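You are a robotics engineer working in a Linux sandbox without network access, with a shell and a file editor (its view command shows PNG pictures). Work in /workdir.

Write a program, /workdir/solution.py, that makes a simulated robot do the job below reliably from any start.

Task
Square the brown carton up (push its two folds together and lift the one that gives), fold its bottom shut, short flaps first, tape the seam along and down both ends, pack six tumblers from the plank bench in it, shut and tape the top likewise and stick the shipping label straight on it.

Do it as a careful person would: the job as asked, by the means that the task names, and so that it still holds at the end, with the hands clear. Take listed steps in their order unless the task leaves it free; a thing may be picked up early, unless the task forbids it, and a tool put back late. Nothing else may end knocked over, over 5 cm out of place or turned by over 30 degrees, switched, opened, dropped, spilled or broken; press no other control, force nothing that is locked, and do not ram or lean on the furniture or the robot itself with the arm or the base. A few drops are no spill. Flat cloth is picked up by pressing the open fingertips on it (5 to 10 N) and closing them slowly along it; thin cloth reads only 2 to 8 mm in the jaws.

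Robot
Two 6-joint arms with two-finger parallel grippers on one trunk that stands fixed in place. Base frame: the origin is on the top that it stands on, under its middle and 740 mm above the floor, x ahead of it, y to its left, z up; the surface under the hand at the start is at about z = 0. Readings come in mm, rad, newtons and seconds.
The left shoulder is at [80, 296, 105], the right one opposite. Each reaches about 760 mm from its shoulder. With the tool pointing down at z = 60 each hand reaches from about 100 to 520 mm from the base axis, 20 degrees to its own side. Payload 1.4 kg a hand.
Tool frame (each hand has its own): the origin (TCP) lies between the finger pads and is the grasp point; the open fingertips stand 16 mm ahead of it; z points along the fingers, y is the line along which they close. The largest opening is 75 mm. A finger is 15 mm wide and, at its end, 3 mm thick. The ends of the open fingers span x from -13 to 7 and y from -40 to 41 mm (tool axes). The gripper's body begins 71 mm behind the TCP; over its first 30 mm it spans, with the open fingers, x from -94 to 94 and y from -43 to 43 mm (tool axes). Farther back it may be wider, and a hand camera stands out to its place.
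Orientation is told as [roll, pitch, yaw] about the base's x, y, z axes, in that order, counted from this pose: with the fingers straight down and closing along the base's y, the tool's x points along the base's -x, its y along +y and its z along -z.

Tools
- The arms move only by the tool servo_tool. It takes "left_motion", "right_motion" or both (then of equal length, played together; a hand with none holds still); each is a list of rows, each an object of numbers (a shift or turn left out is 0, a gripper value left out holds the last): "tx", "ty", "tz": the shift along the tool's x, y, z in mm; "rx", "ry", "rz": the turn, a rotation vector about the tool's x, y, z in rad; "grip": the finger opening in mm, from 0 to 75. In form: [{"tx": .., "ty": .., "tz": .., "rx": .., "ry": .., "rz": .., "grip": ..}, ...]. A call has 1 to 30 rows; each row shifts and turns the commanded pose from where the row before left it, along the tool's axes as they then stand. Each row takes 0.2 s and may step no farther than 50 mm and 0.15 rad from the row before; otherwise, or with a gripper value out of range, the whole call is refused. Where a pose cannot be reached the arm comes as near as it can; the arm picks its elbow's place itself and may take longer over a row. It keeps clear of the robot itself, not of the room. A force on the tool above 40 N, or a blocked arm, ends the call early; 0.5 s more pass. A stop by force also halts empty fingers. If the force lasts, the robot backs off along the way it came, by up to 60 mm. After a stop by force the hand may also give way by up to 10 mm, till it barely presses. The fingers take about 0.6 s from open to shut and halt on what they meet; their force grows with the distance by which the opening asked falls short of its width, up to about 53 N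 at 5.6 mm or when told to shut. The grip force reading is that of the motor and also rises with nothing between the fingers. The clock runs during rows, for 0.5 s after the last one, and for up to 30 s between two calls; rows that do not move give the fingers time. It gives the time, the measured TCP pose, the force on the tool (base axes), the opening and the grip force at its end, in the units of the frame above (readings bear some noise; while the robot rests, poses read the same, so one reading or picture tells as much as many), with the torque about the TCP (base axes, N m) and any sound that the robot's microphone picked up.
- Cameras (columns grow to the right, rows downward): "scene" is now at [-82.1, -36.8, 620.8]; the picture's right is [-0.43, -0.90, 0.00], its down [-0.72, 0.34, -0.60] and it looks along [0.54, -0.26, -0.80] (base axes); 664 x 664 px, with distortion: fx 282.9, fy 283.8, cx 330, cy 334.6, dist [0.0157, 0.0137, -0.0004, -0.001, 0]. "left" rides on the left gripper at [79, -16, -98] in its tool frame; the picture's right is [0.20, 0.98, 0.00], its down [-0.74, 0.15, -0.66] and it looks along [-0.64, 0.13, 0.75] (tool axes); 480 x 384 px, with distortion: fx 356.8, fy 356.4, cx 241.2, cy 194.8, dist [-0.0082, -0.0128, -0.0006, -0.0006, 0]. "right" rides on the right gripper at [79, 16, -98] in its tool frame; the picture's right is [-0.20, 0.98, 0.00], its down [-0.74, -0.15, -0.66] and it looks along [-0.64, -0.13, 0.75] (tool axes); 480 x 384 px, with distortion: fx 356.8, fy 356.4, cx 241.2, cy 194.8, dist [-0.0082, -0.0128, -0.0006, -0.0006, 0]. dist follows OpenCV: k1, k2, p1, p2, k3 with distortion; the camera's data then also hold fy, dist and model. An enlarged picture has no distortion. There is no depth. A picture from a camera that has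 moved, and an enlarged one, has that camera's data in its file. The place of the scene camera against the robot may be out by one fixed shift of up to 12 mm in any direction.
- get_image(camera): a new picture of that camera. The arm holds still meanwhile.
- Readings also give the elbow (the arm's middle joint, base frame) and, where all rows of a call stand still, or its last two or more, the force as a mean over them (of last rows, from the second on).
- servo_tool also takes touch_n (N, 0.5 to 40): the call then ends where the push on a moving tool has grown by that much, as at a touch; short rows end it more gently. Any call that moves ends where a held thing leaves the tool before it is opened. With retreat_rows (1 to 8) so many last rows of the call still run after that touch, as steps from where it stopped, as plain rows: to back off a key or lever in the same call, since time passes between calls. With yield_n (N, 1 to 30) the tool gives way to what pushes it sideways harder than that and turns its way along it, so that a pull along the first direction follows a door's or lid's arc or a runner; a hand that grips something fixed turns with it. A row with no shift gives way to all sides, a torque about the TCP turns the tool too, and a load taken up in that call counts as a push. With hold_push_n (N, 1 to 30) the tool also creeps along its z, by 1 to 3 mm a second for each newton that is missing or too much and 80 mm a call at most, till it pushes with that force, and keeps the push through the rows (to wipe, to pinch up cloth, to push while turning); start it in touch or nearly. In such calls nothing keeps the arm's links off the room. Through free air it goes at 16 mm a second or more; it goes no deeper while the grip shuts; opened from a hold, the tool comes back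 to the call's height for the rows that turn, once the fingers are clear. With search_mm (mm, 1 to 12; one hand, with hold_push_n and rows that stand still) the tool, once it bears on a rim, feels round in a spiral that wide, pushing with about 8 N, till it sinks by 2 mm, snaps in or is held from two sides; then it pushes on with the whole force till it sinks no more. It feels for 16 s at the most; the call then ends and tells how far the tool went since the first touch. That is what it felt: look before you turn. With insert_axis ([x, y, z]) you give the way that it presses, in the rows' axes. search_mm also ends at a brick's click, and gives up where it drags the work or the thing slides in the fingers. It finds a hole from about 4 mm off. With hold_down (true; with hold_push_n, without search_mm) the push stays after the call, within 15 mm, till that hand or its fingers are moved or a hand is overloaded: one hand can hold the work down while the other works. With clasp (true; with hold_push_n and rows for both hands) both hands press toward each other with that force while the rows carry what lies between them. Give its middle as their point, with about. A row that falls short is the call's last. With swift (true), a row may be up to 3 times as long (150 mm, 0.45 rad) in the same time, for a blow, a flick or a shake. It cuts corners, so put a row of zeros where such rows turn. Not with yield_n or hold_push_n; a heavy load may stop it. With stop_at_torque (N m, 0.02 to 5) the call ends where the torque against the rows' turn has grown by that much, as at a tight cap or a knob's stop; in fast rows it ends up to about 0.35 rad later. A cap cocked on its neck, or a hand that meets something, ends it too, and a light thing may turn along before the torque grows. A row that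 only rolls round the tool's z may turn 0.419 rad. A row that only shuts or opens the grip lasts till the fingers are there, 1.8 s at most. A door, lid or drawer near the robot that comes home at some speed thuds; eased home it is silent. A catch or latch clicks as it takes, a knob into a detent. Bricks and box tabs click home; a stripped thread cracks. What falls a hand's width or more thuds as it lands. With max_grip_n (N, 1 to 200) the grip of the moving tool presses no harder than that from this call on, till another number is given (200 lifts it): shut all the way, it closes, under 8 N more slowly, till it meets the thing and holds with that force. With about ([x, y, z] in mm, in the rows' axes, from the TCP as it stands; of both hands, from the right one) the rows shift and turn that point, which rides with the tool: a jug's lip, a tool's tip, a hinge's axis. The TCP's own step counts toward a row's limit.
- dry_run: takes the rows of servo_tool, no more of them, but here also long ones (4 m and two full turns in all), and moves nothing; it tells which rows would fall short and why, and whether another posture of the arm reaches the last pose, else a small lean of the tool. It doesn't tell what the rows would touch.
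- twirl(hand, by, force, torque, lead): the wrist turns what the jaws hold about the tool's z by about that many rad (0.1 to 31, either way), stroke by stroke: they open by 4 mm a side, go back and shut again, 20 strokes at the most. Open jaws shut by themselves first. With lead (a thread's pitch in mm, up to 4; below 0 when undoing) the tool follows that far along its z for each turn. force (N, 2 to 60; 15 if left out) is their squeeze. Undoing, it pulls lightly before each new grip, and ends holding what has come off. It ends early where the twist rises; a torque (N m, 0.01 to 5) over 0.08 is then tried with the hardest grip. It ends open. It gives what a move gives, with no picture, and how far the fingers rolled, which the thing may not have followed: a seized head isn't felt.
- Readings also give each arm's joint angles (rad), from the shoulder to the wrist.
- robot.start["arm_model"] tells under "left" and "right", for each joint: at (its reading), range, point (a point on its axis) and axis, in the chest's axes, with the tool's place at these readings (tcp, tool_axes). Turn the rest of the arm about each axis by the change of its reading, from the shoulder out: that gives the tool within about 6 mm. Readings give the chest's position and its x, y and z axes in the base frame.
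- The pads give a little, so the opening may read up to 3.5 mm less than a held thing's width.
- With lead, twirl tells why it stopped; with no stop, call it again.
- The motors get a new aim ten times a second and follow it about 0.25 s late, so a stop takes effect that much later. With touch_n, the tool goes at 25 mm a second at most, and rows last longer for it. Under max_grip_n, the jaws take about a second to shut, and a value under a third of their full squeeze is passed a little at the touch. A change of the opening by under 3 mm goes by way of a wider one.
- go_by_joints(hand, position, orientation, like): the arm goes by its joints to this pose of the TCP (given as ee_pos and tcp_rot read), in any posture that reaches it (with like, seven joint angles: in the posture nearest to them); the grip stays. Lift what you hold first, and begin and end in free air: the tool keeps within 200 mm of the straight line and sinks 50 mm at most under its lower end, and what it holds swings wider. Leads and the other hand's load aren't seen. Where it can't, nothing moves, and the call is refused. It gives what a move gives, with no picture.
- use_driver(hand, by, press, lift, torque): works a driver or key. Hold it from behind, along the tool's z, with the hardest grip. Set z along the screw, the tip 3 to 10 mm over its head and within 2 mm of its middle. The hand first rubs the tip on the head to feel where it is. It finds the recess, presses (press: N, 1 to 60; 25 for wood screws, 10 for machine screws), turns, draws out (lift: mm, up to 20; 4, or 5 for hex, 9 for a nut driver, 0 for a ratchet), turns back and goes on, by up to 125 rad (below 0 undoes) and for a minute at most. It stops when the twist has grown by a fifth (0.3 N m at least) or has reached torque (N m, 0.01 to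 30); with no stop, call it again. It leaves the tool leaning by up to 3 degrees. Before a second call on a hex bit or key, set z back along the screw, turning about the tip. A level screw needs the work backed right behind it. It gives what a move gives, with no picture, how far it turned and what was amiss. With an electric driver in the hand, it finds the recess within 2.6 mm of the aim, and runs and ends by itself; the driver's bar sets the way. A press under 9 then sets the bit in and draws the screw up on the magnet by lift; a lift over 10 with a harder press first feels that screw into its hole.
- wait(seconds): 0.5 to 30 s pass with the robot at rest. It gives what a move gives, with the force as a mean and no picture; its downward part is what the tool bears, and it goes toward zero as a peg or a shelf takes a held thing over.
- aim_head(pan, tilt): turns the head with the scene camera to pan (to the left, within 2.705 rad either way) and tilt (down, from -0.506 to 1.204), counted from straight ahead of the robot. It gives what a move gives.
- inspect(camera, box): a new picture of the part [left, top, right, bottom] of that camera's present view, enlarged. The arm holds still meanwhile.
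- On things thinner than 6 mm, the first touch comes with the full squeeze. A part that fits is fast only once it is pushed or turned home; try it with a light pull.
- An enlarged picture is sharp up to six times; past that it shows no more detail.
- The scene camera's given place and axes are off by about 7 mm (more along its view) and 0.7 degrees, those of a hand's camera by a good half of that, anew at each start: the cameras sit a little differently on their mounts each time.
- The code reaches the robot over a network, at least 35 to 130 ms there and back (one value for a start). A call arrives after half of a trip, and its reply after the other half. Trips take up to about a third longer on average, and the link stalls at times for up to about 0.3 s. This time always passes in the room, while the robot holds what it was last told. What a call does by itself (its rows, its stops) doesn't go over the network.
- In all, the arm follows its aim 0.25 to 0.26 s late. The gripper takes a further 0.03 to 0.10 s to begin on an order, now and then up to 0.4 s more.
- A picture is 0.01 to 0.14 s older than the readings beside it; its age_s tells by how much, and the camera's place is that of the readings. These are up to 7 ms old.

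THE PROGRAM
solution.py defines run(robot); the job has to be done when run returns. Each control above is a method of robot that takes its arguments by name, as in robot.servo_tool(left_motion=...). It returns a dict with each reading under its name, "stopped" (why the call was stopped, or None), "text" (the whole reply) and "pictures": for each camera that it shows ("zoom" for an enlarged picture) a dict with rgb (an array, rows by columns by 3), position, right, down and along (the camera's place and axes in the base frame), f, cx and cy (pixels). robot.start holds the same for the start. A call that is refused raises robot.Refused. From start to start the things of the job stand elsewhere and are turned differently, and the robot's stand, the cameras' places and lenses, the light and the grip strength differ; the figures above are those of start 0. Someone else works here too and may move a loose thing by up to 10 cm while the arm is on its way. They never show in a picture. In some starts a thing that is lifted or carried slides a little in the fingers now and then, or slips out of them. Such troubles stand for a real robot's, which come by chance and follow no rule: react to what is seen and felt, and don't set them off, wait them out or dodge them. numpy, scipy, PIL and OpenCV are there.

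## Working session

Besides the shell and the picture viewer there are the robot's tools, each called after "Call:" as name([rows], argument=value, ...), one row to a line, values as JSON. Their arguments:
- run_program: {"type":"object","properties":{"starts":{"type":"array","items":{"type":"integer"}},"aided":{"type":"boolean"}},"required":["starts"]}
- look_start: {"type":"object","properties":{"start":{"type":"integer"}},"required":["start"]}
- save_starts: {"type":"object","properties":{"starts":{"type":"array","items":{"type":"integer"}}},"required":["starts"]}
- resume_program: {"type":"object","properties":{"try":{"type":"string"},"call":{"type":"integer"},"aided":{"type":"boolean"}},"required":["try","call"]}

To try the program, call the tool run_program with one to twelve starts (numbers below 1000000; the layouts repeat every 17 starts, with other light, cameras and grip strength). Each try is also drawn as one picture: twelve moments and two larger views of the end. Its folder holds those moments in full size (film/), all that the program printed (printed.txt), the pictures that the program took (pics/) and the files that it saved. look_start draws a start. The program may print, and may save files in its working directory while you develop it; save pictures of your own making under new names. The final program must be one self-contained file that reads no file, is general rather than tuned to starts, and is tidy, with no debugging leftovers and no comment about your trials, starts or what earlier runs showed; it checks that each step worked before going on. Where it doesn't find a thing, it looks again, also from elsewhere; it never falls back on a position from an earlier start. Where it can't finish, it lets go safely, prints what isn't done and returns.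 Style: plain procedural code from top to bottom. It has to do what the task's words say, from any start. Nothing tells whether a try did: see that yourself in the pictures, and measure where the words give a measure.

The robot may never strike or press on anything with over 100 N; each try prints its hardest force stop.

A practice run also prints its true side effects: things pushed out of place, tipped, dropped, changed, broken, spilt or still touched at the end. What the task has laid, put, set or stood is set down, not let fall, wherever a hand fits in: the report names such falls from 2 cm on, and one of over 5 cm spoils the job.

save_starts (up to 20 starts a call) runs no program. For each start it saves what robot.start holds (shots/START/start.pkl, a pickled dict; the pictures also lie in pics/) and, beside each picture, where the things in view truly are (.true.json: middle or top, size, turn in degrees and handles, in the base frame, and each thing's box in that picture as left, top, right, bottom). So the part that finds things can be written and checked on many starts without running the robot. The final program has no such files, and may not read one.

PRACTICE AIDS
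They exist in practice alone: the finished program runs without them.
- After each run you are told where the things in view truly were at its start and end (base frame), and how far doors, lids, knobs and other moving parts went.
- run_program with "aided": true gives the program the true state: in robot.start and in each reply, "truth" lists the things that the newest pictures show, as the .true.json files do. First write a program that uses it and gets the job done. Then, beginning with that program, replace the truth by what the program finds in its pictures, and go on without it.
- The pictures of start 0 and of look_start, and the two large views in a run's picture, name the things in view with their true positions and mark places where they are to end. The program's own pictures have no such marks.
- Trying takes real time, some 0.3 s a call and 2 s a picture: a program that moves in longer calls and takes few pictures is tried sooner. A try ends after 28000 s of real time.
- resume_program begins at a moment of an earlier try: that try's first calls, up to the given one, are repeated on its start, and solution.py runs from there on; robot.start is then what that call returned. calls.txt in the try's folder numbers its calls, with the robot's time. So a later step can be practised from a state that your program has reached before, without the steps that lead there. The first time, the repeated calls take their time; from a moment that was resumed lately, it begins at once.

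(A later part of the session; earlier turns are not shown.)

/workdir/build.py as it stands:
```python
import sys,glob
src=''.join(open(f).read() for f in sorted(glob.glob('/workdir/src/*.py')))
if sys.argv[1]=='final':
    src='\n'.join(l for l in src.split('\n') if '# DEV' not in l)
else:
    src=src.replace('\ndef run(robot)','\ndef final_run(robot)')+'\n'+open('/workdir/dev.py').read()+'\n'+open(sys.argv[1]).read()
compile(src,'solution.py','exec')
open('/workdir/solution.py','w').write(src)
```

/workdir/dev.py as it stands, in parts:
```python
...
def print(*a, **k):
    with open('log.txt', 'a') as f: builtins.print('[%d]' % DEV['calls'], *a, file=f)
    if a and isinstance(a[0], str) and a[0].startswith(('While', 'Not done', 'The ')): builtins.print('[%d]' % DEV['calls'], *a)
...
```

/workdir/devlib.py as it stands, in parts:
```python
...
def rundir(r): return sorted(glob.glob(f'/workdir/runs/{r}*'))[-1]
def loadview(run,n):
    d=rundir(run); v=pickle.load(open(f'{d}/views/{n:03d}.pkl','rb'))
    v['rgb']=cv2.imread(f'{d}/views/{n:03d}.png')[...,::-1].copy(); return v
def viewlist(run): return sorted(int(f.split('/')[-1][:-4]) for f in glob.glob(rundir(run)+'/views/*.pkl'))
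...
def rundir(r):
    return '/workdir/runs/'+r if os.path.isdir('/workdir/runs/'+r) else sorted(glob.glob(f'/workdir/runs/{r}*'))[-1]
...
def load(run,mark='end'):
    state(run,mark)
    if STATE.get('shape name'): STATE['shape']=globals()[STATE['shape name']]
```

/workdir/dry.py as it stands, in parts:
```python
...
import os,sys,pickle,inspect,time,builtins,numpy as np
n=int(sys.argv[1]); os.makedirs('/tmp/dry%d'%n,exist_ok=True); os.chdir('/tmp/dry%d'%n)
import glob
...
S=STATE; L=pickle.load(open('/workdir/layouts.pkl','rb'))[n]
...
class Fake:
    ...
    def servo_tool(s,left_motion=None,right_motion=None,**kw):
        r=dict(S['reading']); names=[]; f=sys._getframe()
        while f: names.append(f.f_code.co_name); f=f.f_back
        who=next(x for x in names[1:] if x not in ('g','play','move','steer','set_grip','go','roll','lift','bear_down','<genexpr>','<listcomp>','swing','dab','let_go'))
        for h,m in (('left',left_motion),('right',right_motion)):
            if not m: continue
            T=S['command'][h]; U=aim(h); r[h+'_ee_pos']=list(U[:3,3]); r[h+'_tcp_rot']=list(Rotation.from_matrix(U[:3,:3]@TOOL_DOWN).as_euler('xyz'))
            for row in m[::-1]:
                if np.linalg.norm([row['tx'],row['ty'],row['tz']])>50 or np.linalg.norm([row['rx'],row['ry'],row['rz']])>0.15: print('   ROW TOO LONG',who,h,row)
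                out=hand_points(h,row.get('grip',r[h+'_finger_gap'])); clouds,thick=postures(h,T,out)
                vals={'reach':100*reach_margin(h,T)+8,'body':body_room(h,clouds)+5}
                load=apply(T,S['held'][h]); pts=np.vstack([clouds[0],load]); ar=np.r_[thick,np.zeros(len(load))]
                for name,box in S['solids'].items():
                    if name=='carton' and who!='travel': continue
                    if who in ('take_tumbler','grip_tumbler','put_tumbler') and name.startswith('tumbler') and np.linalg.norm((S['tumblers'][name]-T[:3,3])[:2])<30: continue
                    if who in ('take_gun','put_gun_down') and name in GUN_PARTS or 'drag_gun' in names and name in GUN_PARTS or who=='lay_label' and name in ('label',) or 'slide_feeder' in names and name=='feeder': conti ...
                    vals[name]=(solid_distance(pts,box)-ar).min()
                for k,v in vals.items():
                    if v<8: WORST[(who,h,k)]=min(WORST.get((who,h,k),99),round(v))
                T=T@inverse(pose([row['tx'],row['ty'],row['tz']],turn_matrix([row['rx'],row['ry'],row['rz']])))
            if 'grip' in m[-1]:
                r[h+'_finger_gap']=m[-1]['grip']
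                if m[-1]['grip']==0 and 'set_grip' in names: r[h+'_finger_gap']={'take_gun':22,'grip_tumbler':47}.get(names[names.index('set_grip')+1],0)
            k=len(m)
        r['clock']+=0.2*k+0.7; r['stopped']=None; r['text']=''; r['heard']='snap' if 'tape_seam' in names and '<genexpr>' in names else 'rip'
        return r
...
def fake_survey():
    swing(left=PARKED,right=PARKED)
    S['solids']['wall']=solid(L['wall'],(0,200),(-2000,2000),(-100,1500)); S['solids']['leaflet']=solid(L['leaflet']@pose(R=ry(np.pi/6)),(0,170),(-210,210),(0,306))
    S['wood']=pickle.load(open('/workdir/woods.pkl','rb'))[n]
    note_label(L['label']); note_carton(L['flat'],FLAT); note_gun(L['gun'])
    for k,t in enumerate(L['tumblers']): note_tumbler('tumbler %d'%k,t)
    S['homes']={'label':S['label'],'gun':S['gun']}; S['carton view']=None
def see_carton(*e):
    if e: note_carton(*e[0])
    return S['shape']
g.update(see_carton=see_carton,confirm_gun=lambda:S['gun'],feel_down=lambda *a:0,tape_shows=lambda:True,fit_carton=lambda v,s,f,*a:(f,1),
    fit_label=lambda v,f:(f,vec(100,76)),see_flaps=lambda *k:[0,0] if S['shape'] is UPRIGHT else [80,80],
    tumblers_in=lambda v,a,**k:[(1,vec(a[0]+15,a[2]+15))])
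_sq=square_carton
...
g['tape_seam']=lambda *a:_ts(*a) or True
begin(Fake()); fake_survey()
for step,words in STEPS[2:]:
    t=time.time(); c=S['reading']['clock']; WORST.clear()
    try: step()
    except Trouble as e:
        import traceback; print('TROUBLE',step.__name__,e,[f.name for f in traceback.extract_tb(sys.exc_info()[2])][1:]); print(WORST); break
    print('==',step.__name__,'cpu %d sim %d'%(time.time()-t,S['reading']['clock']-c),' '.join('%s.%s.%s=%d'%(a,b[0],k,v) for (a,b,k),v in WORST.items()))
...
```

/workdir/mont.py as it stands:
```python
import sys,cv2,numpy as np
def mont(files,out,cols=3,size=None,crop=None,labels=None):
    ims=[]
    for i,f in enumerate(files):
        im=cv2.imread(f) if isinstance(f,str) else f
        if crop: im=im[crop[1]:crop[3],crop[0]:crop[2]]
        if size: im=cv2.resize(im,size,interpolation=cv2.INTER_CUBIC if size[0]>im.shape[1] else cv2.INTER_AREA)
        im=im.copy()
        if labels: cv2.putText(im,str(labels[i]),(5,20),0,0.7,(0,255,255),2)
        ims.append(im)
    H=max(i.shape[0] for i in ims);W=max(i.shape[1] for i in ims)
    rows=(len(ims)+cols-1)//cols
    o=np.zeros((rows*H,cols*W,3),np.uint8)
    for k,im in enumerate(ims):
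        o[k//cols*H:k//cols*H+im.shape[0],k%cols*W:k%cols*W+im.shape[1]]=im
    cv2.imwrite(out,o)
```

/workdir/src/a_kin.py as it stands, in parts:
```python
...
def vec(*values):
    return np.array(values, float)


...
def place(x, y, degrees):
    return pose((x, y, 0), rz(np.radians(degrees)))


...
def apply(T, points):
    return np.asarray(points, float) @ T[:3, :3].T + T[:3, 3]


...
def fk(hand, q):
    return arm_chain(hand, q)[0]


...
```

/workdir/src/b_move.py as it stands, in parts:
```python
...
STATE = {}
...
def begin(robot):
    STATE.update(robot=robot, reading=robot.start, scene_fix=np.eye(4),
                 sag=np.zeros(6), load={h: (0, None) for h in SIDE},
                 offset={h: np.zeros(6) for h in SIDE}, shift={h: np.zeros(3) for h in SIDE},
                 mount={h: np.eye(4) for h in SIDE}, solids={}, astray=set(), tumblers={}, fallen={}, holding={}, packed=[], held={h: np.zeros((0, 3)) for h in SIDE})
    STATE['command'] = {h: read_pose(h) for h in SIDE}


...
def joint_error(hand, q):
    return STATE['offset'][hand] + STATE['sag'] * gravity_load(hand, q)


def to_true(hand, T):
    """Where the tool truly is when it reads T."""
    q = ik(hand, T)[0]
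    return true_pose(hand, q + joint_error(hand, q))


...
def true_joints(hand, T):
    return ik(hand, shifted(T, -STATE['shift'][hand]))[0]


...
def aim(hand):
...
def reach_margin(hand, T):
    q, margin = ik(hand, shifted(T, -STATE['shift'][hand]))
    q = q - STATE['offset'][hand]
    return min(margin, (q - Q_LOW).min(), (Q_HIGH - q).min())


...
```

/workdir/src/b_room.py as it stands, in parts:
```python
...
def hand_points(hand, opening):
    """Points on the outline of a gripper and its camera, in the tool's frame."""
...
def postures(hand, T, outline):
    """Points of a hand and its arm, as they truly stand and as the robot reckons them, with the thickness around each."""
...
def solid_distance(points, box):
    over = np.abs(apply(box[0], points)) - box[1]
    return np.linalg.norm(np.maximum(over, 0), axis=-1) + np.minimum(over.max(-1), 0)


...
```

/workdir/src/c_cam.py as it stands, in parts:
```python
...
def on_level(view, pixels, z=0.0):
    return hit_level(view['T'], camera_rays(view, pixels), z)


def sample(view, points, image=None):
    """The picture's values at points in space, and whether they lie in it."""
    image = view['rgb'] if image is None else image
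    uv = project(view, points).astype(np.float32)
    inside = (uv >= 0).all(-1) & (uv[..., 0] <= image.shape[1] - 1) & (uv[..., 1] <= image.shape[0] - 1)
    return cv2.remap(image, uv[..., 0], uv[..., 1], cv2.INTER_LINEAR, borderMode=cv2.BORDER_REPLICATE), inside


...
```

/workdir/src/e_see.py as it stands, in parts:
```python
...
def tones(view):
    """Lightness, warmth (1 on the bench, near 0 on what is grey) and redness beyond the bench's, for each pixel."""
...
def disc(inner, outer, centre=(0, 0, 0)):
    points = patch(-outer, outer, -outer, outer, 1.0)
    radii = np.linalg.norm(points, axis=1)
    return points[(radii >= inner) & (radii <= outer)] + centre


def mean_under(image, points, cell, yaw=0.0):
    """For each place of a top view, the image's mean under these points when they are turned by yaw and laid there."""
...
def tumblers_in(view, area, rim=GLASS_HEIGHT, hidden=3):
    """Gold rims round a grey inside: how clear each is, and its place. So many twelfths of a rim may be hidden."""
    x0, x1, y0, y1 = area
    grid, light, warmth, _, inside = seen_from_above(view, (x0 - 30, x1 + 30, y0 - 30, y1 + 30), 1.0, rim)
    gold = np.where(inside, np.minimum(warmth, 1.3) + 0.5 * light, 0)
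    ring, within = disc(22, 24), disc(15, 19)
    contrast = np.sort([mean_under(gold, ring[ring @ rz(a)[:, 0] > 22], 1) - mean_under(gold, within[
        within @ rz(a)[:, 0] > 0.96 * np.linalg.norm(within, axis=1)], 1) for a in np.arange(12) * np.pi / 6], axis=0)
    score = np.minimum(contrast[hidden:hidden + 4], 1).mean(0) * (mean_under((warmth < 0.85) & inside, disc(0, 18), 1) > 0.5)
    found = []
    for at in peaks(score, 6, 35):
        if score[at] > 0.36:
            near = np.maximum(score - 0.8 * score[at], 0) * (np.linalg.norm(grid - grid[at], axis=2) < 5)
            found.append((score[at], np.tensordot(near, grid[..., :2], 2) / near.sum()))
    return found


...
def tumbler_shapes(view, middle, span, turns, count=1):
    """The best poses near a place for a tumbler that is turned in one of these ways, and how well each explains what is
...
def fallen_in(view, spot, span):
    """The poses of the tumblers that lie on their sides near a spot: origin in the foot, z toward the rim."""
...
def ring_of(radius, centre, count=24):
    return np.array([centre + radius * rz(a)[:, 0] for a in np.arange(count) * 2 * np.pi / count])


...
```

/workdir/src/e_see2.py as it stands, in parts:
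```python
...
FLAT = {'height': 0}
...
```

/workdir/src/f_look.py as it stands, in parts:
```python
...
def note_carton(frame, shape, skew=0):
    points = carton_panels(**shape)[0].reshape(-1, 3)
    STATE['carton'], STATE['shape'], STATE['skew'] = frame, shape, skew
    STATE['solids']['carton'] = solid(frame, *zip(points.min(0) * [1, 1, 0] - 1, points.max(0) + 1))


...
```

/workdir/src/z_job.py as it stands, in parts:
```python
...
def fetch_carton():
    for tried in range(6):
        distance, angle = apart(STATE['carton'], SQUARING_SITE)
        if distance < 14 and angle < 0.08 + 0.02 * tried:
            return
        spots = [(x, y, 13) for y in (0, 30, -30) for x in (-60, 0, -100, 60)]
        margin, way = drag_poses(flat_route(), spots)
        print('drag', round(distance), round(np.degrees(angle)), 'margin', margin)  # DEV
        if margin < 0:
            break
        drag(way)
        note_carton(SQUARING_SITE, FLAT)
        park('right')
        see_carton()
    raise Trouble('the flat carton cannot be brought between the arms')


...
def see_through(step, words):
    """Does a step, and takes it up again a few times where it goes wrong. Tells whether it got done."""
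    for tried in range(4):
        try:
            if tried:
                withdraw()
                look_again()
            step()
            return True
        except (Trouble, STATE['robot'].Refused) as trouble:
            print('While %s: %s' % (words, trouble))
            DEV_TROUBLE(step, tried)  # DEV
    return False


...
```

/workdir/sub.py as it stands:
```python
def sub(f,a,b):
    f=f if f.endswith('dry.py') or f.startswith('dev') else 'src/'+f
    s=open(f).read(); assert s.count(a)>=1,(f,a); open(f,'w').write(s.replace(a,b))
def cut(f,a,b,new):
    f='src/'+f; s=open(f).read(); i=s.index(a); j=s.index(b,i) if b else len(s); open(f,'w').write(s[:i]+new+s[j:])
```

```bash
cd /workdir && cat > t.py <<'EOF'
from devlib import *
load('093_start27','trouble2'); STATE['missed']=True
v=loadview('093_start27',114)
print(tumblers_in(v,(180,420,-270,0)))
for T in fallen_in(v,vec(300,-135),140):
    m=apply(T,29*Z); print(m,{n:round(solid_distance(vec(*m[:2],5),b)) for n,b in STATE['solids'].items()})
print(STATE['label'][:3,3],STATE['shape name'])
EOF
python3 t.py
```

```text
[(np.float32(0.7640599), array([194.26,  14.73])), (np.float32(0.5778099), array([ 260.91, -118.75]))]
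fallen [244. -71.  21.] -160.0 1.29 0.74
[244. -71.  21.] {'wall': 500, 'leaflet': 285, 'feeder': 46, 'label': 65, 'carton': -6, 'gun': 366, 'handle': 436, 'tumbler 1': 251, 'tumbler 2': 154, 'tumbler 3': 192, 'tumbler 4': 70, 'tumbler 5': 218}
[ 298.99 -168.44   75.  ] FLAT
```

```bash
cd /workdir && cat > t.py <<'EOF'
from devlib import *
import re
tiles = [(x, x + 240, y, y + 270) for x in (-60, 180, 420) for y in (-540, -270, 0, 270)]
good=[];bad=[];missed=[]
for d in sorted(glob.glob('runs/09[23]*')+glob.glob('runs/08[1-6]*')):
    run=d.split('/')[1]
    if not os.path.exists(d+'/mark_survey.pkl'): continue
    load(run,'survey'); vl=viewlist(run); S=dict(STATE['solids'])
    for l in open(d+'/log.txt'):
        m=re.match(r'\[(\d+)\] tumblers (\[.*\]) \[',l)
        if not m: continue
        n=int(m[1]); 
        while n in vl:
            v=loadview(run,n); n-=1
            if v['name']!='scene' or v['dist'].any(): break
            c=on_level(v,[[v['rgb'].shape[1]/2]*2],58)[0]
            t=min(tiles,key=lambda t:np.hypot(t[0]+120-c[0],t[2]+135-c[1]))
            tr=[np.array(x['centre'][:2]) for x in v['truth'] or [] if x['name']=='tumbler']
            for s,p in tumblers_in(v,t):
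                if not(t[0]-4<p[0]<t[1]+4 and t[2]-4<p[1]<t[3]+4): continue
                e=min([np.hypot(*(p-q)) for q in tr],default=99)
                if e<12: good.append(round(float(s),2))
                else: bad.append((round(float(s),2),run,n+1,p.round().tolist(),min((round(solid_distance(vec(*p,5),b)),k) for k,b in S.items())))
print(len(good),sorted(good)[:40]); print(*sorted(bad)[::-1][:25],sep='\n')
EOF
python3 t.py
```

```text
329 [0.38, 0.39, 0.46, 0.46, 0.46, 0.5, 0.51, 0.51, 0.51, 0.52, 0.52, 0.52, 0.52, 0.52, 0.52, 0.53, 0.53, 0.54, 0.54, 0.54, 0.55, 0.56, 0.56, 0.57, 0.57, 0.57, 0.58, 0.58, 0.58, 0.59, 0.59, 0.6, 0.6, 0.6, 0.6, 0.61, 0.62, 0.62, 0.62, 0.63]
(0.63, '086_start10', 186, [258.0, -117.0], (-1, 'carton'))
(0.63, '086_start10', 94, [258.0, -117.0], (-1, 'carton'))
(0.62, '086_start10', 226, [258.0, -117.0], (-1, 'carton'))
(0.62, '086_start10', 204, [258.0, -117.0], (-1, 'carton'))
(0.62, '086_start10', 168, [258.0, -117.0], (-1, 'carton'))
(0.62, '086_start10', 130, [258.0, -117.0], (-1, 'carton'))
(0.62, '086_start10', 112, [258.0, -117.0], (-1, 'carton'))
(0.6, '086_start10', 59, [258.0, -117.0], (-1, 'carton'))
(0.58, '093_start27', 114, [261.0, -119.0], (-2, 'carton'))
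(0.52, '086_start10', 78, [309.0, 320.0], (352, 'carton'))
(0.51, '093_start27', 59, [261.0, -119.0], (-2, 'carton'))
(0.51, '086_start10', 227, [309.0, 320.0], (352, 'carton'))
(0.51, '086_start10', 206, [309.0, 320.0], (352, 'carton'))
(0.51, '086_start10', 188, [309.0, 320.0], (352, 'carton'))
(0.51, '086_start10', 170, [309.0, 320.0], (352, 'carton'))
(0.51, '086_start10', 152, [309.0, 320.0], (352, 'carton'))
(0.51, '086_start10', 132, [309.0, 320.0], (352, 'carton'))
(0.51, '086_start10', 114, [309.0, 320.0], (352, 'carton'))
(0.51, '086_start10', 96, [309.0, 320.0], (352, 'carton'))
(0.49, '093_start27', 91, [261.0, -119.0], (-2, 'carton'))
```

```bash
cd /workdir && cat > t.py <<'EOF'
from devlib import *
import re
tiles = [(x, x + 240, y, y + 270) for x in (-60, 180, 420) for y in (-540, -270, 0, 270)]
good=[];bad=[];missed=[]
def gold(v,p):
    ring=ring_of(23,vec(*p,58),36)
    w=np.max([sample(v,(ring+ (ring-vec(*p,58))*k/23)[None],tones(v))[0][0,:,1] for k in (-1.5,0,1.5)],0)
    return np.mean(w>1.35)
for d in sorted(glob.glob('runs/09[23]*')+glob.glob('runs/08[1-6]*')):
    run=d.split('/')[1]
    if not os.path.exists(d+'/mark_survey.pkl'): continue
    load(run,'survey'); vl=viewlist(run); S=dict(STATE['solids'])
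    for l in open(d+'/log.txt'):
        m=re.match(r'\[(\d+)\] tumblers (\[.*\]) \[',l)
        if not m: continue
        n=int(m[1]); 
        while n in vl:
            v=loadview(run,n); n-=1
            if v['name']!='scene' or v['dist'].any(): break
            c=on_level(v,[[v['rgb'].shape[1]/2]*2],58)[0]
            t=min(tiles,key=lambda t:np.hypot(t[0]+120-c[0],t[2]+135-c[1]))
            tr=[np.array(x['centre'][:2]) for x in v['truth'] or [] if x['name']=='tumbler']
            for s,p in tumblers_in(v,t):
                if not(t[0]-4<p[0]<t[1]+4 and t[2]-4<p[1]<t[3]+4): continue
                e=min([np.hypot(*(p-q)) for q in tr],default=99)
                sh=tumbler_shapes(v,vec(*p,29),4,[np.eye(3)])[0][0]
                (good if e<12 else bad).append((round(float(s),2),round(float(sh),2),round(float(gold(v,p)),2),run[:3]+run[9:],n+1,p.round().tolist()))
pickle.dump((good,bad),open('/tmp/tum.pkl','wb'))
def uniq(L):
    seen=set(); 
    for g in L:
        k=(g[3],round(g[5][0]/10),round(g[5][1]/10))
        if k not in seen: seen.add(k); yield g
print(*list(uniq(sorted(good)))[:14],sep='\n'); print('by gold'); print(*list(uniq(sorted(good,key=lambda g:g[2])))[:8],sep='\n'); print('BAD'); print(*list(uniq(sorted(bad)[::-1]))[:14],sep='\n')
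EOF
python3 t.py
```

```text
(0.38, 0.71, 0.33, '0864', 174, [175.0, -70.0])
(0.39, 0.6, 0.33, '09331', 348, [405.0, -38.0])
(0.46, 0.43, 0.56, '09212', 304, [403.0, -77.0])
(0.46, 0.74, 0.5, '09331', 346, [379.0, 61.0])
(0.5, 1.21, 0.44, '09331', 126, [476.0, -95.0])
(0.51, 0.93, 0.58, '0927', 336, [399.0, -18.0])
(0.51, 1.19, 0.53, '09331', 124, [458.0, 119.0])
(0.52, 0.72, 0.33, '09322', 350, [380.0, 61.0])
(0.52, 0.72, 0.44, '0924', 335, [401.0, -39.0])
(0.52, 0.79, 0.56, '0924', 333, [379.0, 60.0])
(0.52, 0.85, 0.25, '09331', 125, [403.0, -140.0])
(0.52, 0.92, 0.47, '09331', 123, [360.0, 160.0])
(0.53, 0.97, 0.58, '0921', 306, [196.0, 365.0])
(0.54, 0.76, 0.33, '09322', 352, [402.0, -39.0])
by gold
(1.0, 0.97, 0.22, '09327', 118, [154.0, 90.0])
(0.52, 0.85, 0.25, '09331', 125, [403.0, -140.0])
(0.38, 0.71, 0.33, '0864', 174, [175.0, -70.0])
(0.54, 0.76, 0.33, '09322', 352, [402.0, -39.0])
(0.52, 0.72, 0.33, '09322', 350, [380.0, 61.0])
(0.74, 1.13, 0.33, '09327', 89, [378.0, 140.0])
(1.0, 1.17, 0.33, '09327', 118, [164.0, 197.0])
(0.39, 0.6, 0.33, '09331', 348, [405.0, -38.0])
BAD
(0.63, 0.28, 0.0, '08610', 186, [258.0, -117.0])
(0.58, 0.25, 0.0, '09327', 114, [261.0, -119.0])
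(0.52, 0.49, 0.47, '08610', 78, [309.0, 320.0])
```

```bash
cd /workdir && cat > t.py <<'EOF'
from sub import sub, cut
sub('e_see.py', '''    score = np.minimum(contrast[hidden:hidden + 4], 1).mean(0) * (mean_under((warmth < 0.85) & inside, disc(0, 18), 1) > 0.5)
''', '''    score = np.minimum(contrast[hidden:hidden + 4], 1).mean(0) * (mean_under((warmth < 0.85) & inside, disc(0, 18), 1) > 0.5)
    score *= cv2.dilate(mean_under(cv2.dilate(np.uint8(inside & (warmth > 1.3)), np.ones((3, 3))), ring, 1), np.ones((7, 7))) > 0.08
''')
EOF
python3 t.py; cat > t.py <<'EOF'
from devlib import *
import re
good,bad=pickle.load(open('/tmp/tum.pkl','rb'))
def chk(g):
    run=g[3][:3]+'_start'+g[3][3:]; load(run,'survey'); v=loadview(run,g[4]); x,y=g[5]
    return max([round(float(s),2) for s,p in tumblers_in(v,(x-10,x+10,y-10,y+10)) if np.hypot(*(p-(x,y)))<5],default=0)
print([(g[0],chk(g)) for g in sorted(good,key=lambda g:g[2])[:14]]); print([(g[0],chk(g)) for g in bad[::3]])
sh=[]
for run in ['093_start23','093_start27','093_start31','093_start22','092_start4','092_start7','092_start1','092_start12']:
    load(run,'survey')
    for l in open(rundir(run)+'/log.txt'):
        m=re.match(r'\[(\d+)\] take (\w+) \[(.*?)\] \[(.*?)\]',l)
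        if not m: continue
        n=int(m[1]); spot=np.array(m[3].split(),float); off=np.array(m[4].split(),float)
        if off[0]>100: continue
        v=loadview(run,n); p=spot+off
        ring=ring_of(23,vec(*p,58),36)
        w=np.max([sample(v,(ring+ (ring-vec(*p,58))*k/23)[None],tones(v))[0][0,:,1] for k in (-1.5,0,1.5)],0)
        sh.append((round(float(np.mean(w>1.3)),2),run[9:]))
print(sorted(sh)[:10])
EOF
python3 t.py
```

```text
[(1.0, 1.0), (0.52, 0.52), (0.38, 0.38), (0.54, 0.54), (0.52, 0.52), (0.74, 0.74), (1.0, 1.0), (0.6, 0.6), (0.39, 0.39), (0.75, 0.75), (0.88, 0.88), (0.88, 0.88), (0.88, 0.88), (0.88, 0.88)]
[(0.6, 0), (0.63, 0), (0.51, 0.51), (0.51, 0.51), (0.63, 0), (0.51, 0.51), (0.49, 0)]
[(0.31, '23'), (0.33, '23'), (0.33, '23'), (0.33, '23'), (0.33, '23'), (0.33, '23'), (0.33, '23'), (0.33, '23'), (0.42, '1'), (0.47, '23')]
```

Call:
save_starts(starts=[100,101,102,103,104,105,106,107,108,109,110,111,112,113,114,115,116,117,118,119])

```text
shots/100: start.pkl, pics/000_scene.true.json, pics/000_right.true.json, pics/000_left.true.json
shots/101: start.pkl, pics/000_scene.true.json, pics/000_right.true.json, pics/000_left.true.json
shots/102: start.pkl, pics/000_scene.true.json, pics/000_right.true.json, pics/000_left.true.json
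shots/103: start.pkl, pics/000_scene.true.json, pics/000_right.true.json, pics/000_left.true.json
shots/104: start.pkl, pics/000_scene.true.json, pics/000_right.true.json, pics/000_left.true.json
shots/105: start.pkl, pics/000_scene.true.json, pics/000_right.true.json, pics/000_left.true.json
shots/106: start.pkl, pics/000_scene.true.json, pics/000_right.true.json, pics/000_left.true.json
shots/107: start.pkl, pics/000_scene.true.json, pics/000_right.true.json, pics/000_left.true.json
shots/108: start.pkl, pics/000_scene.true.json, pics/000_right.true.json, pics/000_left.true.json
shots/109: start.pkl, pics/000_scene.true.json, pics/000_right.true.json, pics/000_left.true.json
shots/110: start.pkl, pics/000_scene.true.json, pics/000_right.true.json, pics/000_left.true.json
shots/111: start.pkl, pics/000_scene.true.json, pics/000_right.true.json, pics/000_left.true.json
shots/112: start.pkl, pics/000_scene.true.json, pics/000_right.true.json, pics/000_left.true.json
shots/113: start.pkl, pics/000_scene.true.json, pics/000_right.true.json, pics/000_left.true.json
shots/114: start.pkl, pics/000_scene.true.json, pics/000_right.true.json, pics/000_left.true.json
shots/115: start.pkl, pics/000_scene.true.json, pics/000_right.true.json, pics/000_left.true.json
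shots/116: start.pkl, pics/000_scene.true.json, pics/000_right.true.json, pics/000_left.true.json
shots/117: start.pkl, pics/000_scene.true.json, pics/000_right.true.json, pics/000_left.true.json
shots/118: start.pkl, pics/000_scene.true.json, pics/000_right.true.json, pics/000_left.true.json
shots/119: start.pkl, pics/000_scene.true.json, pics/000_right.true.json, pics/000_left.true.json
```

```bash
cd /workdir && cat > t.py <<'EOF'
import cv2,numpy as np,glob
ims=[]
for n in [31]+list(range(100,120)):
    f=glob.glob(f'shots/{n}/pics/000_scene.png') or glob.glob(f'runs/093_start{n}/views/003.png') or sorted(glob.glob(f'runs/093_start{n}/views/*.png'))
    a=cv2.imread(f[0]); c=a[200:480,100:560]
    a=cv2.resize(a,(228,228),interpolation=cv2.INTER_AREA); cv2.putText(a,'%d L%d %d'%(n,n%17,np.median(c[...,2])),(2,14),0,0.5,(0,255,255),1); ims.append(a)
cv2.imwrite('v/a.png',np.vstack([np.hstack(ims[k:k+7]) for k in (0,7,14)]))
EOF
python3 t.py
```

```text
(no output)
```

View /workdir/v/a.png

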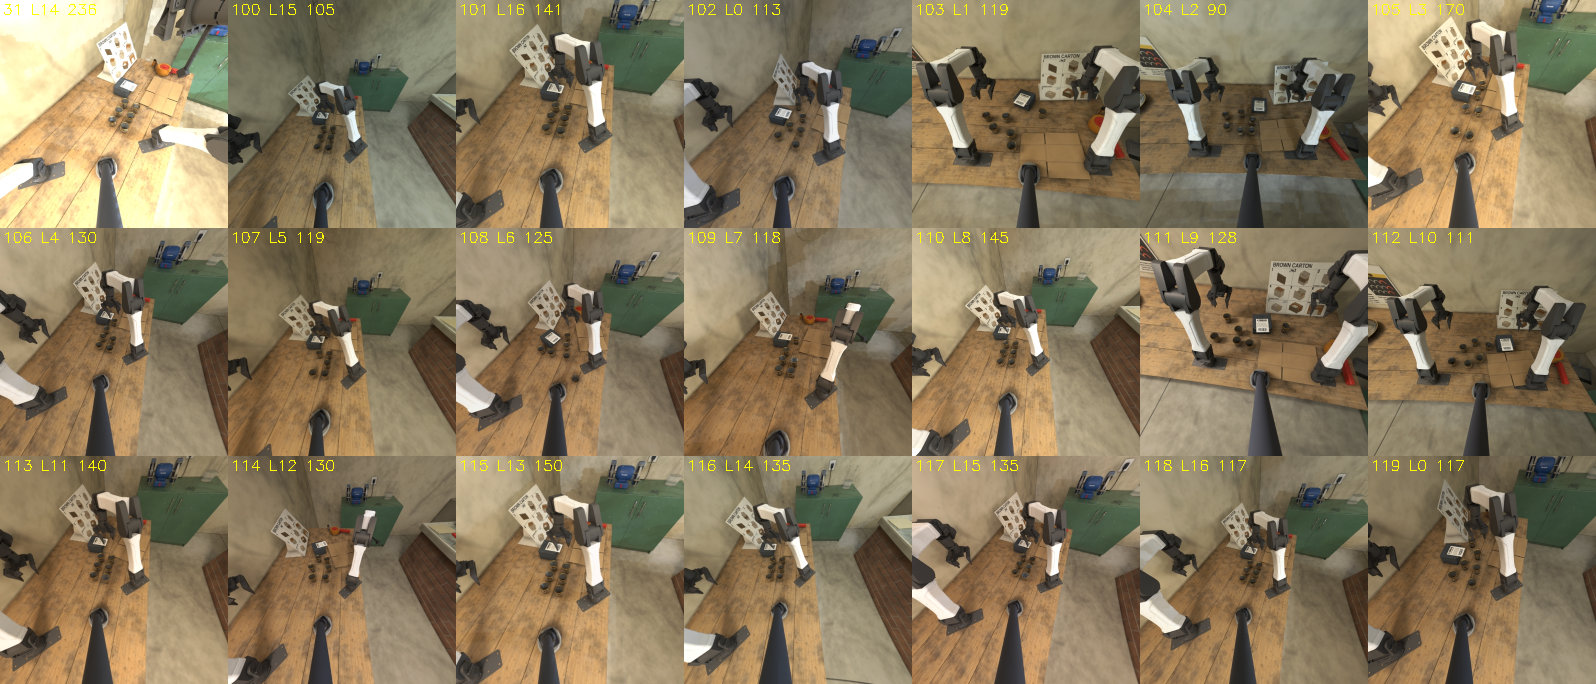

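```bash
cd /workdir && python3 - <<'EOF'
from sub import sub
sub('z_job.py','for tried in range(4):\n        try:','for tried in range(6):\n        try:')
s=open('dry.py').read()
s=s.replace("n=int(sys.argv[1]); os.makedirs('/tmp/dry%d'%n,exist_ok=True); os.chdir('/tmp/dry%d'%n)","seed=int(sys.argv[1]); n=seed%100; rng=np.random.default_rng(seed); os.makedirs('/tmp/dry%d'%seed,exist_ok=True); os.chdir('/tmp/dry%d'%seed)")
s=s.replace("T=S['command'][h]; U=aim(h); r[h+'_ee_pos']","T=S['command'][h]; q=true_joints(h,aim(h)); U=fk(h,q-joint_error(h,q-joint_error(h,q))); r[h+'_ee_pos']")
s=s.replace("out=hand_points(h,row.get('grip',r[h+'_finger_gap'])); clouds,thick=postures(h,T,out)\n                vals={'reach':100*reach_margin(h,T)+8","out=hand_points(h,row.get('grip',r[h+'_finger_gap'])); V=to_true(h,T); clouds,thick=postures(h,V,out)\n                vals={'reach':100*reach_margin(h,V)+8")
s=s.replace("load=apply(T,S['held'][h])","load=apply(V,S['held'][h])")
s=s.replace("""    if e: note_carton(*e[0])
""","""    if e: note_carton(e[0][0]@(place(*rng.normal(size=2)*5,rng.normal()*(4 if e[0][1] is FLAT else 2.2)) if seed>99 else np.eye(4)),e[0][1])
    elif seed>99 and S['shape'] is FLAT: note_carton(S['carton']@place(*rng.normal(size=2)*7,rng.normal()*6),FLAT)
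""")
s=s.replace("begin(Fake()); fake_survey()","""begin(Fake())
if seed>99:
    cals=sorted(glob.glob('/workdir/runs/09*/mark_calibrate.pkl')+glob.glob('/workdir/runs/08*/mark_calibrate.pkl')+glob.glob('/workdir/runs/059*/mark_cal.pkl'))
    c=pickle.load(open(cals[rng.integers(len(cals))],'rb'))[0]; S.update({k:c[k] for k in ('offset','shift','sag')})
    L['tumblers']=[t+np.r_[rng.normal(size=2)*2,0][:len(t)] for t in L['tumblers']]
fake_survey()""")
s=s.replace("tumblers_in=lambda v,a,**k:[(1,vec(a[0]+15,a[2]+15))])","confirm_tumbler=lambda h,s:0*Z,fit_skewed=lambda v,s,f:(f,1,0))")
s=s.replace("for k,v in vals.items():\n                    if v<8","for k,v in vals.items():\n                    if v<4")
open('dry.py','w').write(s)
EOF
cat dd; (time ./dd 106 114) 2>&1 | grep -E "^==|TROUBLE|ROW|tight|Error|real|####|File" | cut -c1-200
```

```text
#!/bin/bash
# dry-run several layouts on both processors
cd /workdir; export OMP_NUM_THREADS=1 OPENBLAS_NUM_THREADS=1
echo "$@" | tr ' ' '\n' | xargs -P2 -I{} sh -c 'timeout 500 python3 dry.py {} $LAST > /tmp/dry_{}.txt 2>&1'
for n in "$@"; do echo "##### $n"; grep -v -E "${HIDE:-^xxx}" /tmp/dry_$n.txt | cut -c1-220; done
##### 106
== make_room cpu 10 sim 124 
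== square_up cpu 3 sim 66 
== stand_bottom_up cpu 2 sim 26 
   tight way left 16 [-10, 55]
   tight way right 14 [-10, 59]
== fold_bottom_short_flaps cpu 1 sim 17 travel.l.carton=3 travel.r.carton=1
   tight way right 4 [59, 4]
   tight way right 9 [4, 59]
== fold_bottom_long_flaps cpu 2 sim 32 
== tape_bottom cpu 8 sim 131 roll_on_top.r.body=-4
== turn_upright cpu 5 sim 45 
== pack cpu 14 sim 230 
   tight way right 0 [59, -1]
== fold_top_short_flaps cpu 2 sim 44 
   tight way right 14 [3, 15]
   tight way right -11 [15, 28]
== fold_top cpu 7 sim 61 
== tape_top cpu 7 sim 132 
== return_gun cpu 1 sim 14 
== stick_label cpu 2 sim 68 lay_label.r.feeder=-28
TROUBLE return_feeder the right hand cannot reach along its way ['return_feeder', 'slide_feeder', 'carry', 'move']
##### 114
== make_room cpu 6 sim 94 
   tight way left 4 [59, -5]
== square_up cpu 3 sim 84 travel.l.body=0 square_carton.l.body=-1
TROUBLE stand_bottom_up the carton cannot be brought to its place ['stand_bottom_up', 'tip_over', 'bring_carton']
real	1m11.532s
```

```bash
cd /workdir && tail -8 /tmp/dry_106.txt | cut -c1-250; tail -8 /tmp/dry_114.txt | cut -c1-250; python3 build.py e_full.py; cat e_full.py; sed -i 's/=2/=3/' e_full.py; python3 build.py e_full.py
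cat > mc <<'EOF'
#!/bin/bash
# background monte-carlo dry runs
cd /workdir; export OMP_NUM_THREADS=1 OPENBLAS_NUM_THREADS=1; mkdir -p /tmp/mc
echo "$@" | tr ' ' '\n' | xargs -P2 -I{} sh -c 'nice -n 19 python3 dry.py {} > /tmp/mc/{}.txt 2>&1'
EOF
chmod +x mc; nohup ./mc $(for k in 2 3 4 5; do for n in 00 01 02 03 04 06 07 09 10 12 14 16; do echo $k$n; done; done) >/dev/null 2>&1 &
```

```text
gun from home 20.1 2.8
== return_gun cpu 1 sim 14 
label plan 14 [192.08 -36.54] 9 right 25.0 -1
label [  0. -26.] 0.0 [100.  76.]
== stick_label cpu 2 sim 68 lay_label.r.feeder=-28
slide feeder 14
TROUBLE return_feeder the right hand cannot reach along its way ['return_feeder', 'slide_feeder', 'carry', 'move']
{}
   tight way left 4 [59, -5]
   span -19 [33. 85.]
   at 100 [164. 133.]
   at 135 [239.  94.]
== square_up cpu 3 sim 84 travel.l.body=0 square_carton.l.body=-1
carry 64 8 margin -24
TROUBLE stand_bottom_up the carton cannot be brought to its place ['stand_bottom_up', 'tip_over', 'bring_carton']
{}
def experiment(robot):
    DEV['halt']=2; job()
```

Call:
run_program(starts=[42,45,44,40], aided=true)

```text
start 42: the program ran to its end; ended at 1298 s after 649 calls; force stops 0; side effects: none; picture: runs/095_start42/film.png
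truly, at the start (base frame, mm): brown carton middle [351.0, -463.0, 2.0], turned -54.0 degrees; tumbler middle [239.0, -89.0, 29.0], turned -45.0 degrees; tumbler middle [296.0, -146.0, 29.0], turned -45.0 degrees; tumbler middle [239.0, -204.0, 29.0], turned -45.0 degrees; tumbler middle [182.0, -146.0, 29.0], turned -45.0 degrees; tumbler middle [354.0, -204.0, 29.0], turned -45.0 degrees; tumbler middle [296.0, -261.0, 29.0], turned -45.0 degrees; shipping label middle [469.0, -267.0, 75.0], turned -45.0 degrees; label feeder middle [492.0, -243.0, 38.0], turned -45.0 degrees; brown carton left top flap middle [396.0, -393.0, 8.0], turned to 0.0 degrees (shut 90.0, open 0.0); brown carton front top flap middle [416.0, -415.0, 2.0], turned to 0.0 degrees (shut 90.0, open 0.0); brown carton left wall middle [333.0, -438.0, 8.0], turned to 2.0 degrees (shut 90.0, open 0.0); brown carton left bottom flap middle [270.0, -484.0, 8.0], turned to 0.0 degrees (shut 90.0, open 0.0); brown carton front bottom flap middle [285.0, -510.0, 2.0], turned to 0.0 degrees (shut 90.0, open 0.0); brown carton back top flap middle [498.0, -528.0, 11.0], turned to 0.0 degrees (shut 90.0, open 0.0); brown carton back wall middle [433.0, -576.0, 11.0], turned to 178.0 degrees (shut 90.0, open 0.0)
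truly, at the end (base frame, mm): brown carton middle [181.0, 35.0, 47.0], turned 10.0 degrees; tumbler middle [190.0, 3.0, 33.0], turned 45.0 degrees; tumbler middle [200.0, -71.0, 33.0], turned -1.0 degrees; shipping label middle [185.0, -12.0, 95.0], turned 99.0 degrees; brown carton back top flap middle [202.0, -72.0, 93.0], turned to 89.9 degrees (shut 90.0, open 0.0)
truly, parts that move: brown carton left top flap turns from 90 (shut) to 0 (open) degrees: 0 at the start, 0 to 114.1 on the way, 89.9 at the end; brown carton front top flap turns from 90 (shut) to 0 (open) degrees: 0 at the start, 0 to 90.3 on the way, 90.2 at the end; brown carton left wall turns from 90 (shut) to 0 (open) degrees: 2 at the start, 2 to 135 on the way, 89.1 at the end; brown carton left bottom flap turns from 90 (shut) to 0 (open) degrees: 0 at the start, 0 to 152.4 on the way, 89.7 at the end; brown carton front bottom flap turns from 90 (shut) to 0 (open) degrees: 0 at the start, -0.9 to 90.4 on the way, 90 at the end; brown carton back top flap turns from 90 (shut) to 0 (open) degrees: 0 at the start, 0 to 90.3 on the way, 89.9 at the end; brown carton back wall turns from 90 (shut) to 0 (open) degrees: 178 at the start, 45 to 178 on the way, 90.9 at the end; brown carton back bottom flap turns from 90 (shut) to 0 (open) degrees: 0 at the start, -1.3 to 90.3 on the way, 90 at the end
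[83] While making room: a tumbler is not where it was
calls 649 clock 1298 real 1516

start 45: the program ran to its end; ended at 1245 s after 632 calls; force stops 0; side effects: none; picture: runs/095_start45/film.png
truly, at the start (base frame, mm): brown carton middle [309.0, -436.0, 2.0], turned -57.0 degrees; tumbler middle [239.0, -89.0, 29.0], turned -45.0 degrees; tumbler middle [296.0, -146.0, 29.0], turned -45.0 degrees; tumbler middle [182.0, -146.0, 29.0], turned -45.0 degrees; tumbler middle [296.0, -261.0, 29.0], turned -45.0 degrees; tumbler middle [239.0, -204.0, 29.0], turned -45.0 degrees; tumbler middle [354.0, -204.0, 29.0], turned -45.0 degrees; shipping label middle [469.0, -267.0, 75.0], turned -45.0 degrees; brown carton left top flap middle [357.0, -368.0, 8.0], turned to 0.0 degrees (shut 90.0, open 0.0); label feeder middle [492.0, -243.0, 38.0], turned -45.0 degrees; brown carton front top flap middle [377.0, -391.0, 2.0], turned to 0.0 degrees (shut 90.0, open 0.0); brown carton left wall middle [292.0, -411.0, 8.0], turned to 2.0 degrees (shut 90.0, open 0.0); brown carton back top flap middle [454.0, -508.0, 11.0], turned to 0.0 degrees (shut 90.0, open 0.0); brown carton left bottom flap middle [228.0, -454.0, 8.0], turned to 0.0 degrees (shut 90.0, open 0.0); brown carton front bottom flap middle [241.0, -481.0, 2.0], turned to 0.0 degrees (shut 90.0, open 0.0); brown carton back bottom flap middle [318.0, -598.0, 11.0], turned to 0.0 degrees (shut 90.0, open 0.0)
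truly, at the end (base frame, mm): brown carton middle [173.0, 32.0, 47.0], turned 10.0 degrees; tumbler middle [179.0, -3.0, 33.0], turned 51.0 degrees; tumbler middle [193.0, -75.0, 33.0], turned 48.0 degrees; shipping label middle [180.0, -13.0, 96.0], turned 99.0 degrees; brown carton back top flap middle [195.0, -74.0, 93.0], turned to 89.5 degrees (shut 90.0, open 0.0)
truly, parts that move: brown carton left top flap turns from 90 (shut) to 0 (open) degrees: 0 at the start, 0 to 114.2 on the way, 89.7 at the end; brown carton front top flap turns from 90 (shut) to 0 (open) degrees: 0 at the start, 0 to 90.3 on the way, 90 at the end; brown carton left wall turns from 90 (shut) to 0 (open) degrees: 2 at the start, 2 to 135 on the way, 88.8 at the end; brown carton back top flap turns from 90 (shut) to 0 (open) degrees: 0 at the start, 0 to 90.3 on the way, 89.5 at the end; brown carton left bottom flap turns from 90 (shut) to 0 (open) degrees: 0 at the start, 0 to 153 on the way, 89.7 at the end; brown carton front bottom flap turns from 90 (shut) to 0 (open) degrees: 0 at the start, 0 to 90.4 on the way, 90 at the end; brown carton back bottom flap turns from 90 (shut) to 0 (open) degrees: 0 at the start, -0.2 to 90.3 on the way, 90 at the end; brown carton back wall turns from 90 (shut) to 0 (open) degrees: 178 at the start, 45 to 178 on the way, 91.2 at the end
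calls 632 clock 1245 real 1513

start 44: the program ran to its end; ended at 1050 s after 544 calls; force stops 0; side effects: tumbler is still touched; tumbler was dropped, not set down; picture: runs/095_start44/film.png
truly, at the start (base frame, mm): tumbler middle [333.0, 63.0, 29.0], turned -112.0 degrees; brown carton inside top [109.0, -148.0, 74.0], turned -82.0 degrees; tumbler middle [193.0, 18.0, 29.0], turned -90.0 degrees; tumbler middle [302.0, -44.0, 29.0], turned -83.0 degrees; tumbler middle [275.0, 144.0, 29.0], turned -120.0 degrees; tumbler middle [163.0, 197.0, 29.0], turned -97.0 degrees; tumbler middle [152.0, 91.0, 29.0], turned -106.0 degrees; shipping label middle [297.0, -167.0, 75.0], turned -84.0 degrees; label feeder middle [330.0, -163.0, 38.0], turned -84.0 degrees; brown carton back top flap middle [248.0, -269.0, 11.0], turned to 0.0 degrees (shut 90.0, open 0.0); carton leaflet middle [616.0, -335.0, 133.0], turned -90.0 degrees; brown carton back wall middle [168.0, -280.0, 11.0], turned to 178.0 degrees (shut 90.0, open 0.0); brown carton front top flap middle [228.0, -130.0, 2.0], turned to 0.0 degrees (shut 90.0, open 0.0); red tape gun middle [219.0, -500.0, 29.0], turned -8.0 degrees; brown carton left top flap middle [220.0, -101.0, 8.0], turned to 0.0 degrees (shut 90.0, open 0.0); brown carton back bottom flap middle [87.0, -292.0, 11.0], turned to 0.0 degrees (shut 90.0, open 0.0)
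truly, at the end (base frame, mm): brown carton middle [226.0, 43.0, 47.0], turned 11.0 degrees; tumbler middle [244.0, -48.0, 224.0], turned 141.0 degrees; brown carton inside top [240.0, -27.0, 8.0], turned 11.0 degrees; tumbler middle [234.0, 6.0, 33.0], turned -87.0 degrees; tumbler middle [162.0, -7.0, 36.0], turned -157.0 degrees; tumbler middle [308.0, 16.0, 36.0], turned -110.0 degrees; tumbler middle [253.0, -59.0, 26.0], turned -78.0 degrees; tumbler middle [141.0, -351.0, 22.0], turned -81.0 degrees; shipping label middle [382.0, -174.0, 75.0], turned -85.0 degrees; brown carton back top flap middle [261.0, -96.0, 129.0], turned to 1.3 degrees (shut 90.0, open 0.0); brown carton front top flap middle [227.0, 42.0, 129.0], turned to 1.4 degrees (shut 90.0, open 0.0); brown carton left top flap middle [143.0, -47.0, 125.0], turned to -1.4 degrees (shut 90.0, open 0.0); brown carton right top flap middle [343.0, -7.0, 125.0], turned to -0.0 degrees (shut 90.0, open 0.0); brown carton back wall middle [261.0, -96.0, 48.0], turned to 92.7 degrees (shut 90.0, open 0.0); brown carton left wall middle [144.0, -47.0, 47.0], turned to 87.3 degrees (shut 90.0, open 0.0); brown carton right wall middle [344.0, -7.0, 47.0], turned to 87.3 degrees (shut 90.0, open 0.0)
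truly, parts that move: brown carton back top flap turns from 90 (shut) to 0 (open) degrees: 0 at the start, -0.1 to 7.8 on the way, 1.3 at the end; brown carton back wall turns from 90 (shut) to 0 (open) degrees: 178 at the start, 45 to 178 on the way, 92.7 at the end; brown carton front top flap turns from 90 (shut) to 0 (open) degrees: 0 at the start, 0 to 1.9 on the way, 1.4 at the end; brown carton left top flap turns from 90 (shut) to 0 (open) degrees: 0 at the start, -3.9 to 1.3 on the way, -1.4 at the end; brown carton back bottom flap turns from 90 (shut) to 0 (open) degrees: 0 at the start, -0.1 to 90.4 on the way, 89.9 at the end; brown carton left wall turns from 90 (shut) to 0 (open) degrees: 2 at the start, 2 to 135 on the way, 87.3 at the end; brown carton left bottom flap turns from 90 (shut) to 0 (open) degrees: 0 at the start, 0 to 152.6 on the way, 89.8 at the end; brown carton front bottom flap turns from 90 (shut) to 0 (open) degrees: 0 at the start, 0 to 90.4 on the way, 90.1 at the end
[399] While packing the tumblers: a tumbler does not go down to the floor of the carton
[453] While packing the tumblers: a tumbler is not where it was
[500] While packing the tumblers: a tumbler does not go down to the floor of the carton
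[542] While packing the tumblers: a tumbler does not go down to the floor of the carton
halted
calls 544 clock 1049 real 1387

start 40: the program ran to its end; ended at 1276 s after 632 calls; force stops 0; side effects: none; picture: runs/095_start40/film.png
truly, at the start (base frame, mm): tumbler middle [261.0, -50.0, 29.0], turned -55.0 degrees; tumbler middle [19.0, -126.0, 29.0], turned -20.0 degrees; tumbler middle [266.0, -179.0, 29.0], turned -23.0 degrees; tumbler middle [318.0, 9.0, 29.0], turned -47.0 degrees; tumbler middle [354.0, -227.0, 29.0], turned 131.0 degrees; tumbler middle [183.0, -140.0, 29.0], turned -26.0 degrees; shipping label middle [364.0, -103.0, 75.0], turned -65.0 degrees; brown carton back top flap middle [403.0, -379.0, 11.0], turned to 0.0 degrees (shut 90.0, open 0.0); brown carton front top flap middle [273.0, -328.0, 2.0], turned to 0.0 degrees (shut 90.0, open 0.0); brown carton left top flap middle [244.0, -320.0, 8.0], turned to 0.0 degrees (shut 90.0, open 0.0); brown carton back wall middle [374.0, -454.0, 11.0], turned to 178.0 degrees (shut 90.0, open 0.0); label feeder middle [394.0, -89.0, 38.0], turned -65.0 degrees; brown carton left wall middle [215.0, -392.0, 8.0], turned to 2.0 degrees (shut 90.0, open 0.0); brown carton back bottom flap middle [344.0, -530.0, 11.0], turned to 0.0 degrees (shut 90.0, open 0.0); brown carton front bottom flap middle [214.0, -479.0, 2.0], turned to 0.0 degrees (shut 90.0, open 0.0); brown carton left bottom flap middle [187.0, -465.0, 8.0], turned to 0.0 degrees (shut 90.0, open 0.0)
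truly, at the end (base frame, mm): brown carton middle [173.0, 31.0, 47.0], turned 8.0 degrees; tumbler middle [192.0, -78.0, 33.0], turned -137.0 degrees; shipping label middle [187.0, -63.0, 96.0], turned -80.0 degrees; brown carton back top flap middle [194.0, -75.0, 93.0], turned to 90.1 degrees (shut 90.0, open 0.0)
truly, parts that move: brown carton back top flap turns from 90 (shut) to 0 (open) degrees: 0 at the start, 0 to 90.3 on the way, 90.1 at the end; brown carton front top flap turns from 90 (shut) to 0 (open) degrees: 0 at the start, -1.3 to 90.3 on the way, 90.2 at the end; brown carton left top flap turns from 90 (shut) to 0 (open) degrees: 0 at the start, 0 to 112 on the way, 89.8 at the end; brown carton back wall turns from 90 (shut) to 0 (open) degrees: 178 at the start, 45 to 178 on the way, 92.7 at the end; brown carton left wall turns from 90 (shut) to 0 (open) degrees: 2 at the start, 2 to 135 on the way, 87.3 at the end; brown carton back bottom flap turns from 90 (shut) to 0 (open) degrees: 0 at the start, -1.5 to 90.3 on the way, 90 at the end; brown carton front bottom flap turns from 90 (shut) to 0 (open) degrees: 0 at the start, -1.5 to 90.4 on the way, 90 at the end; brown carton left bottom flap turns from 90 (shut) to 0 (open) degrees: 0 at the start, 0 to 152.9 on the way, 89.7 at the end
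calls 632 clock 1276 real 1532
```

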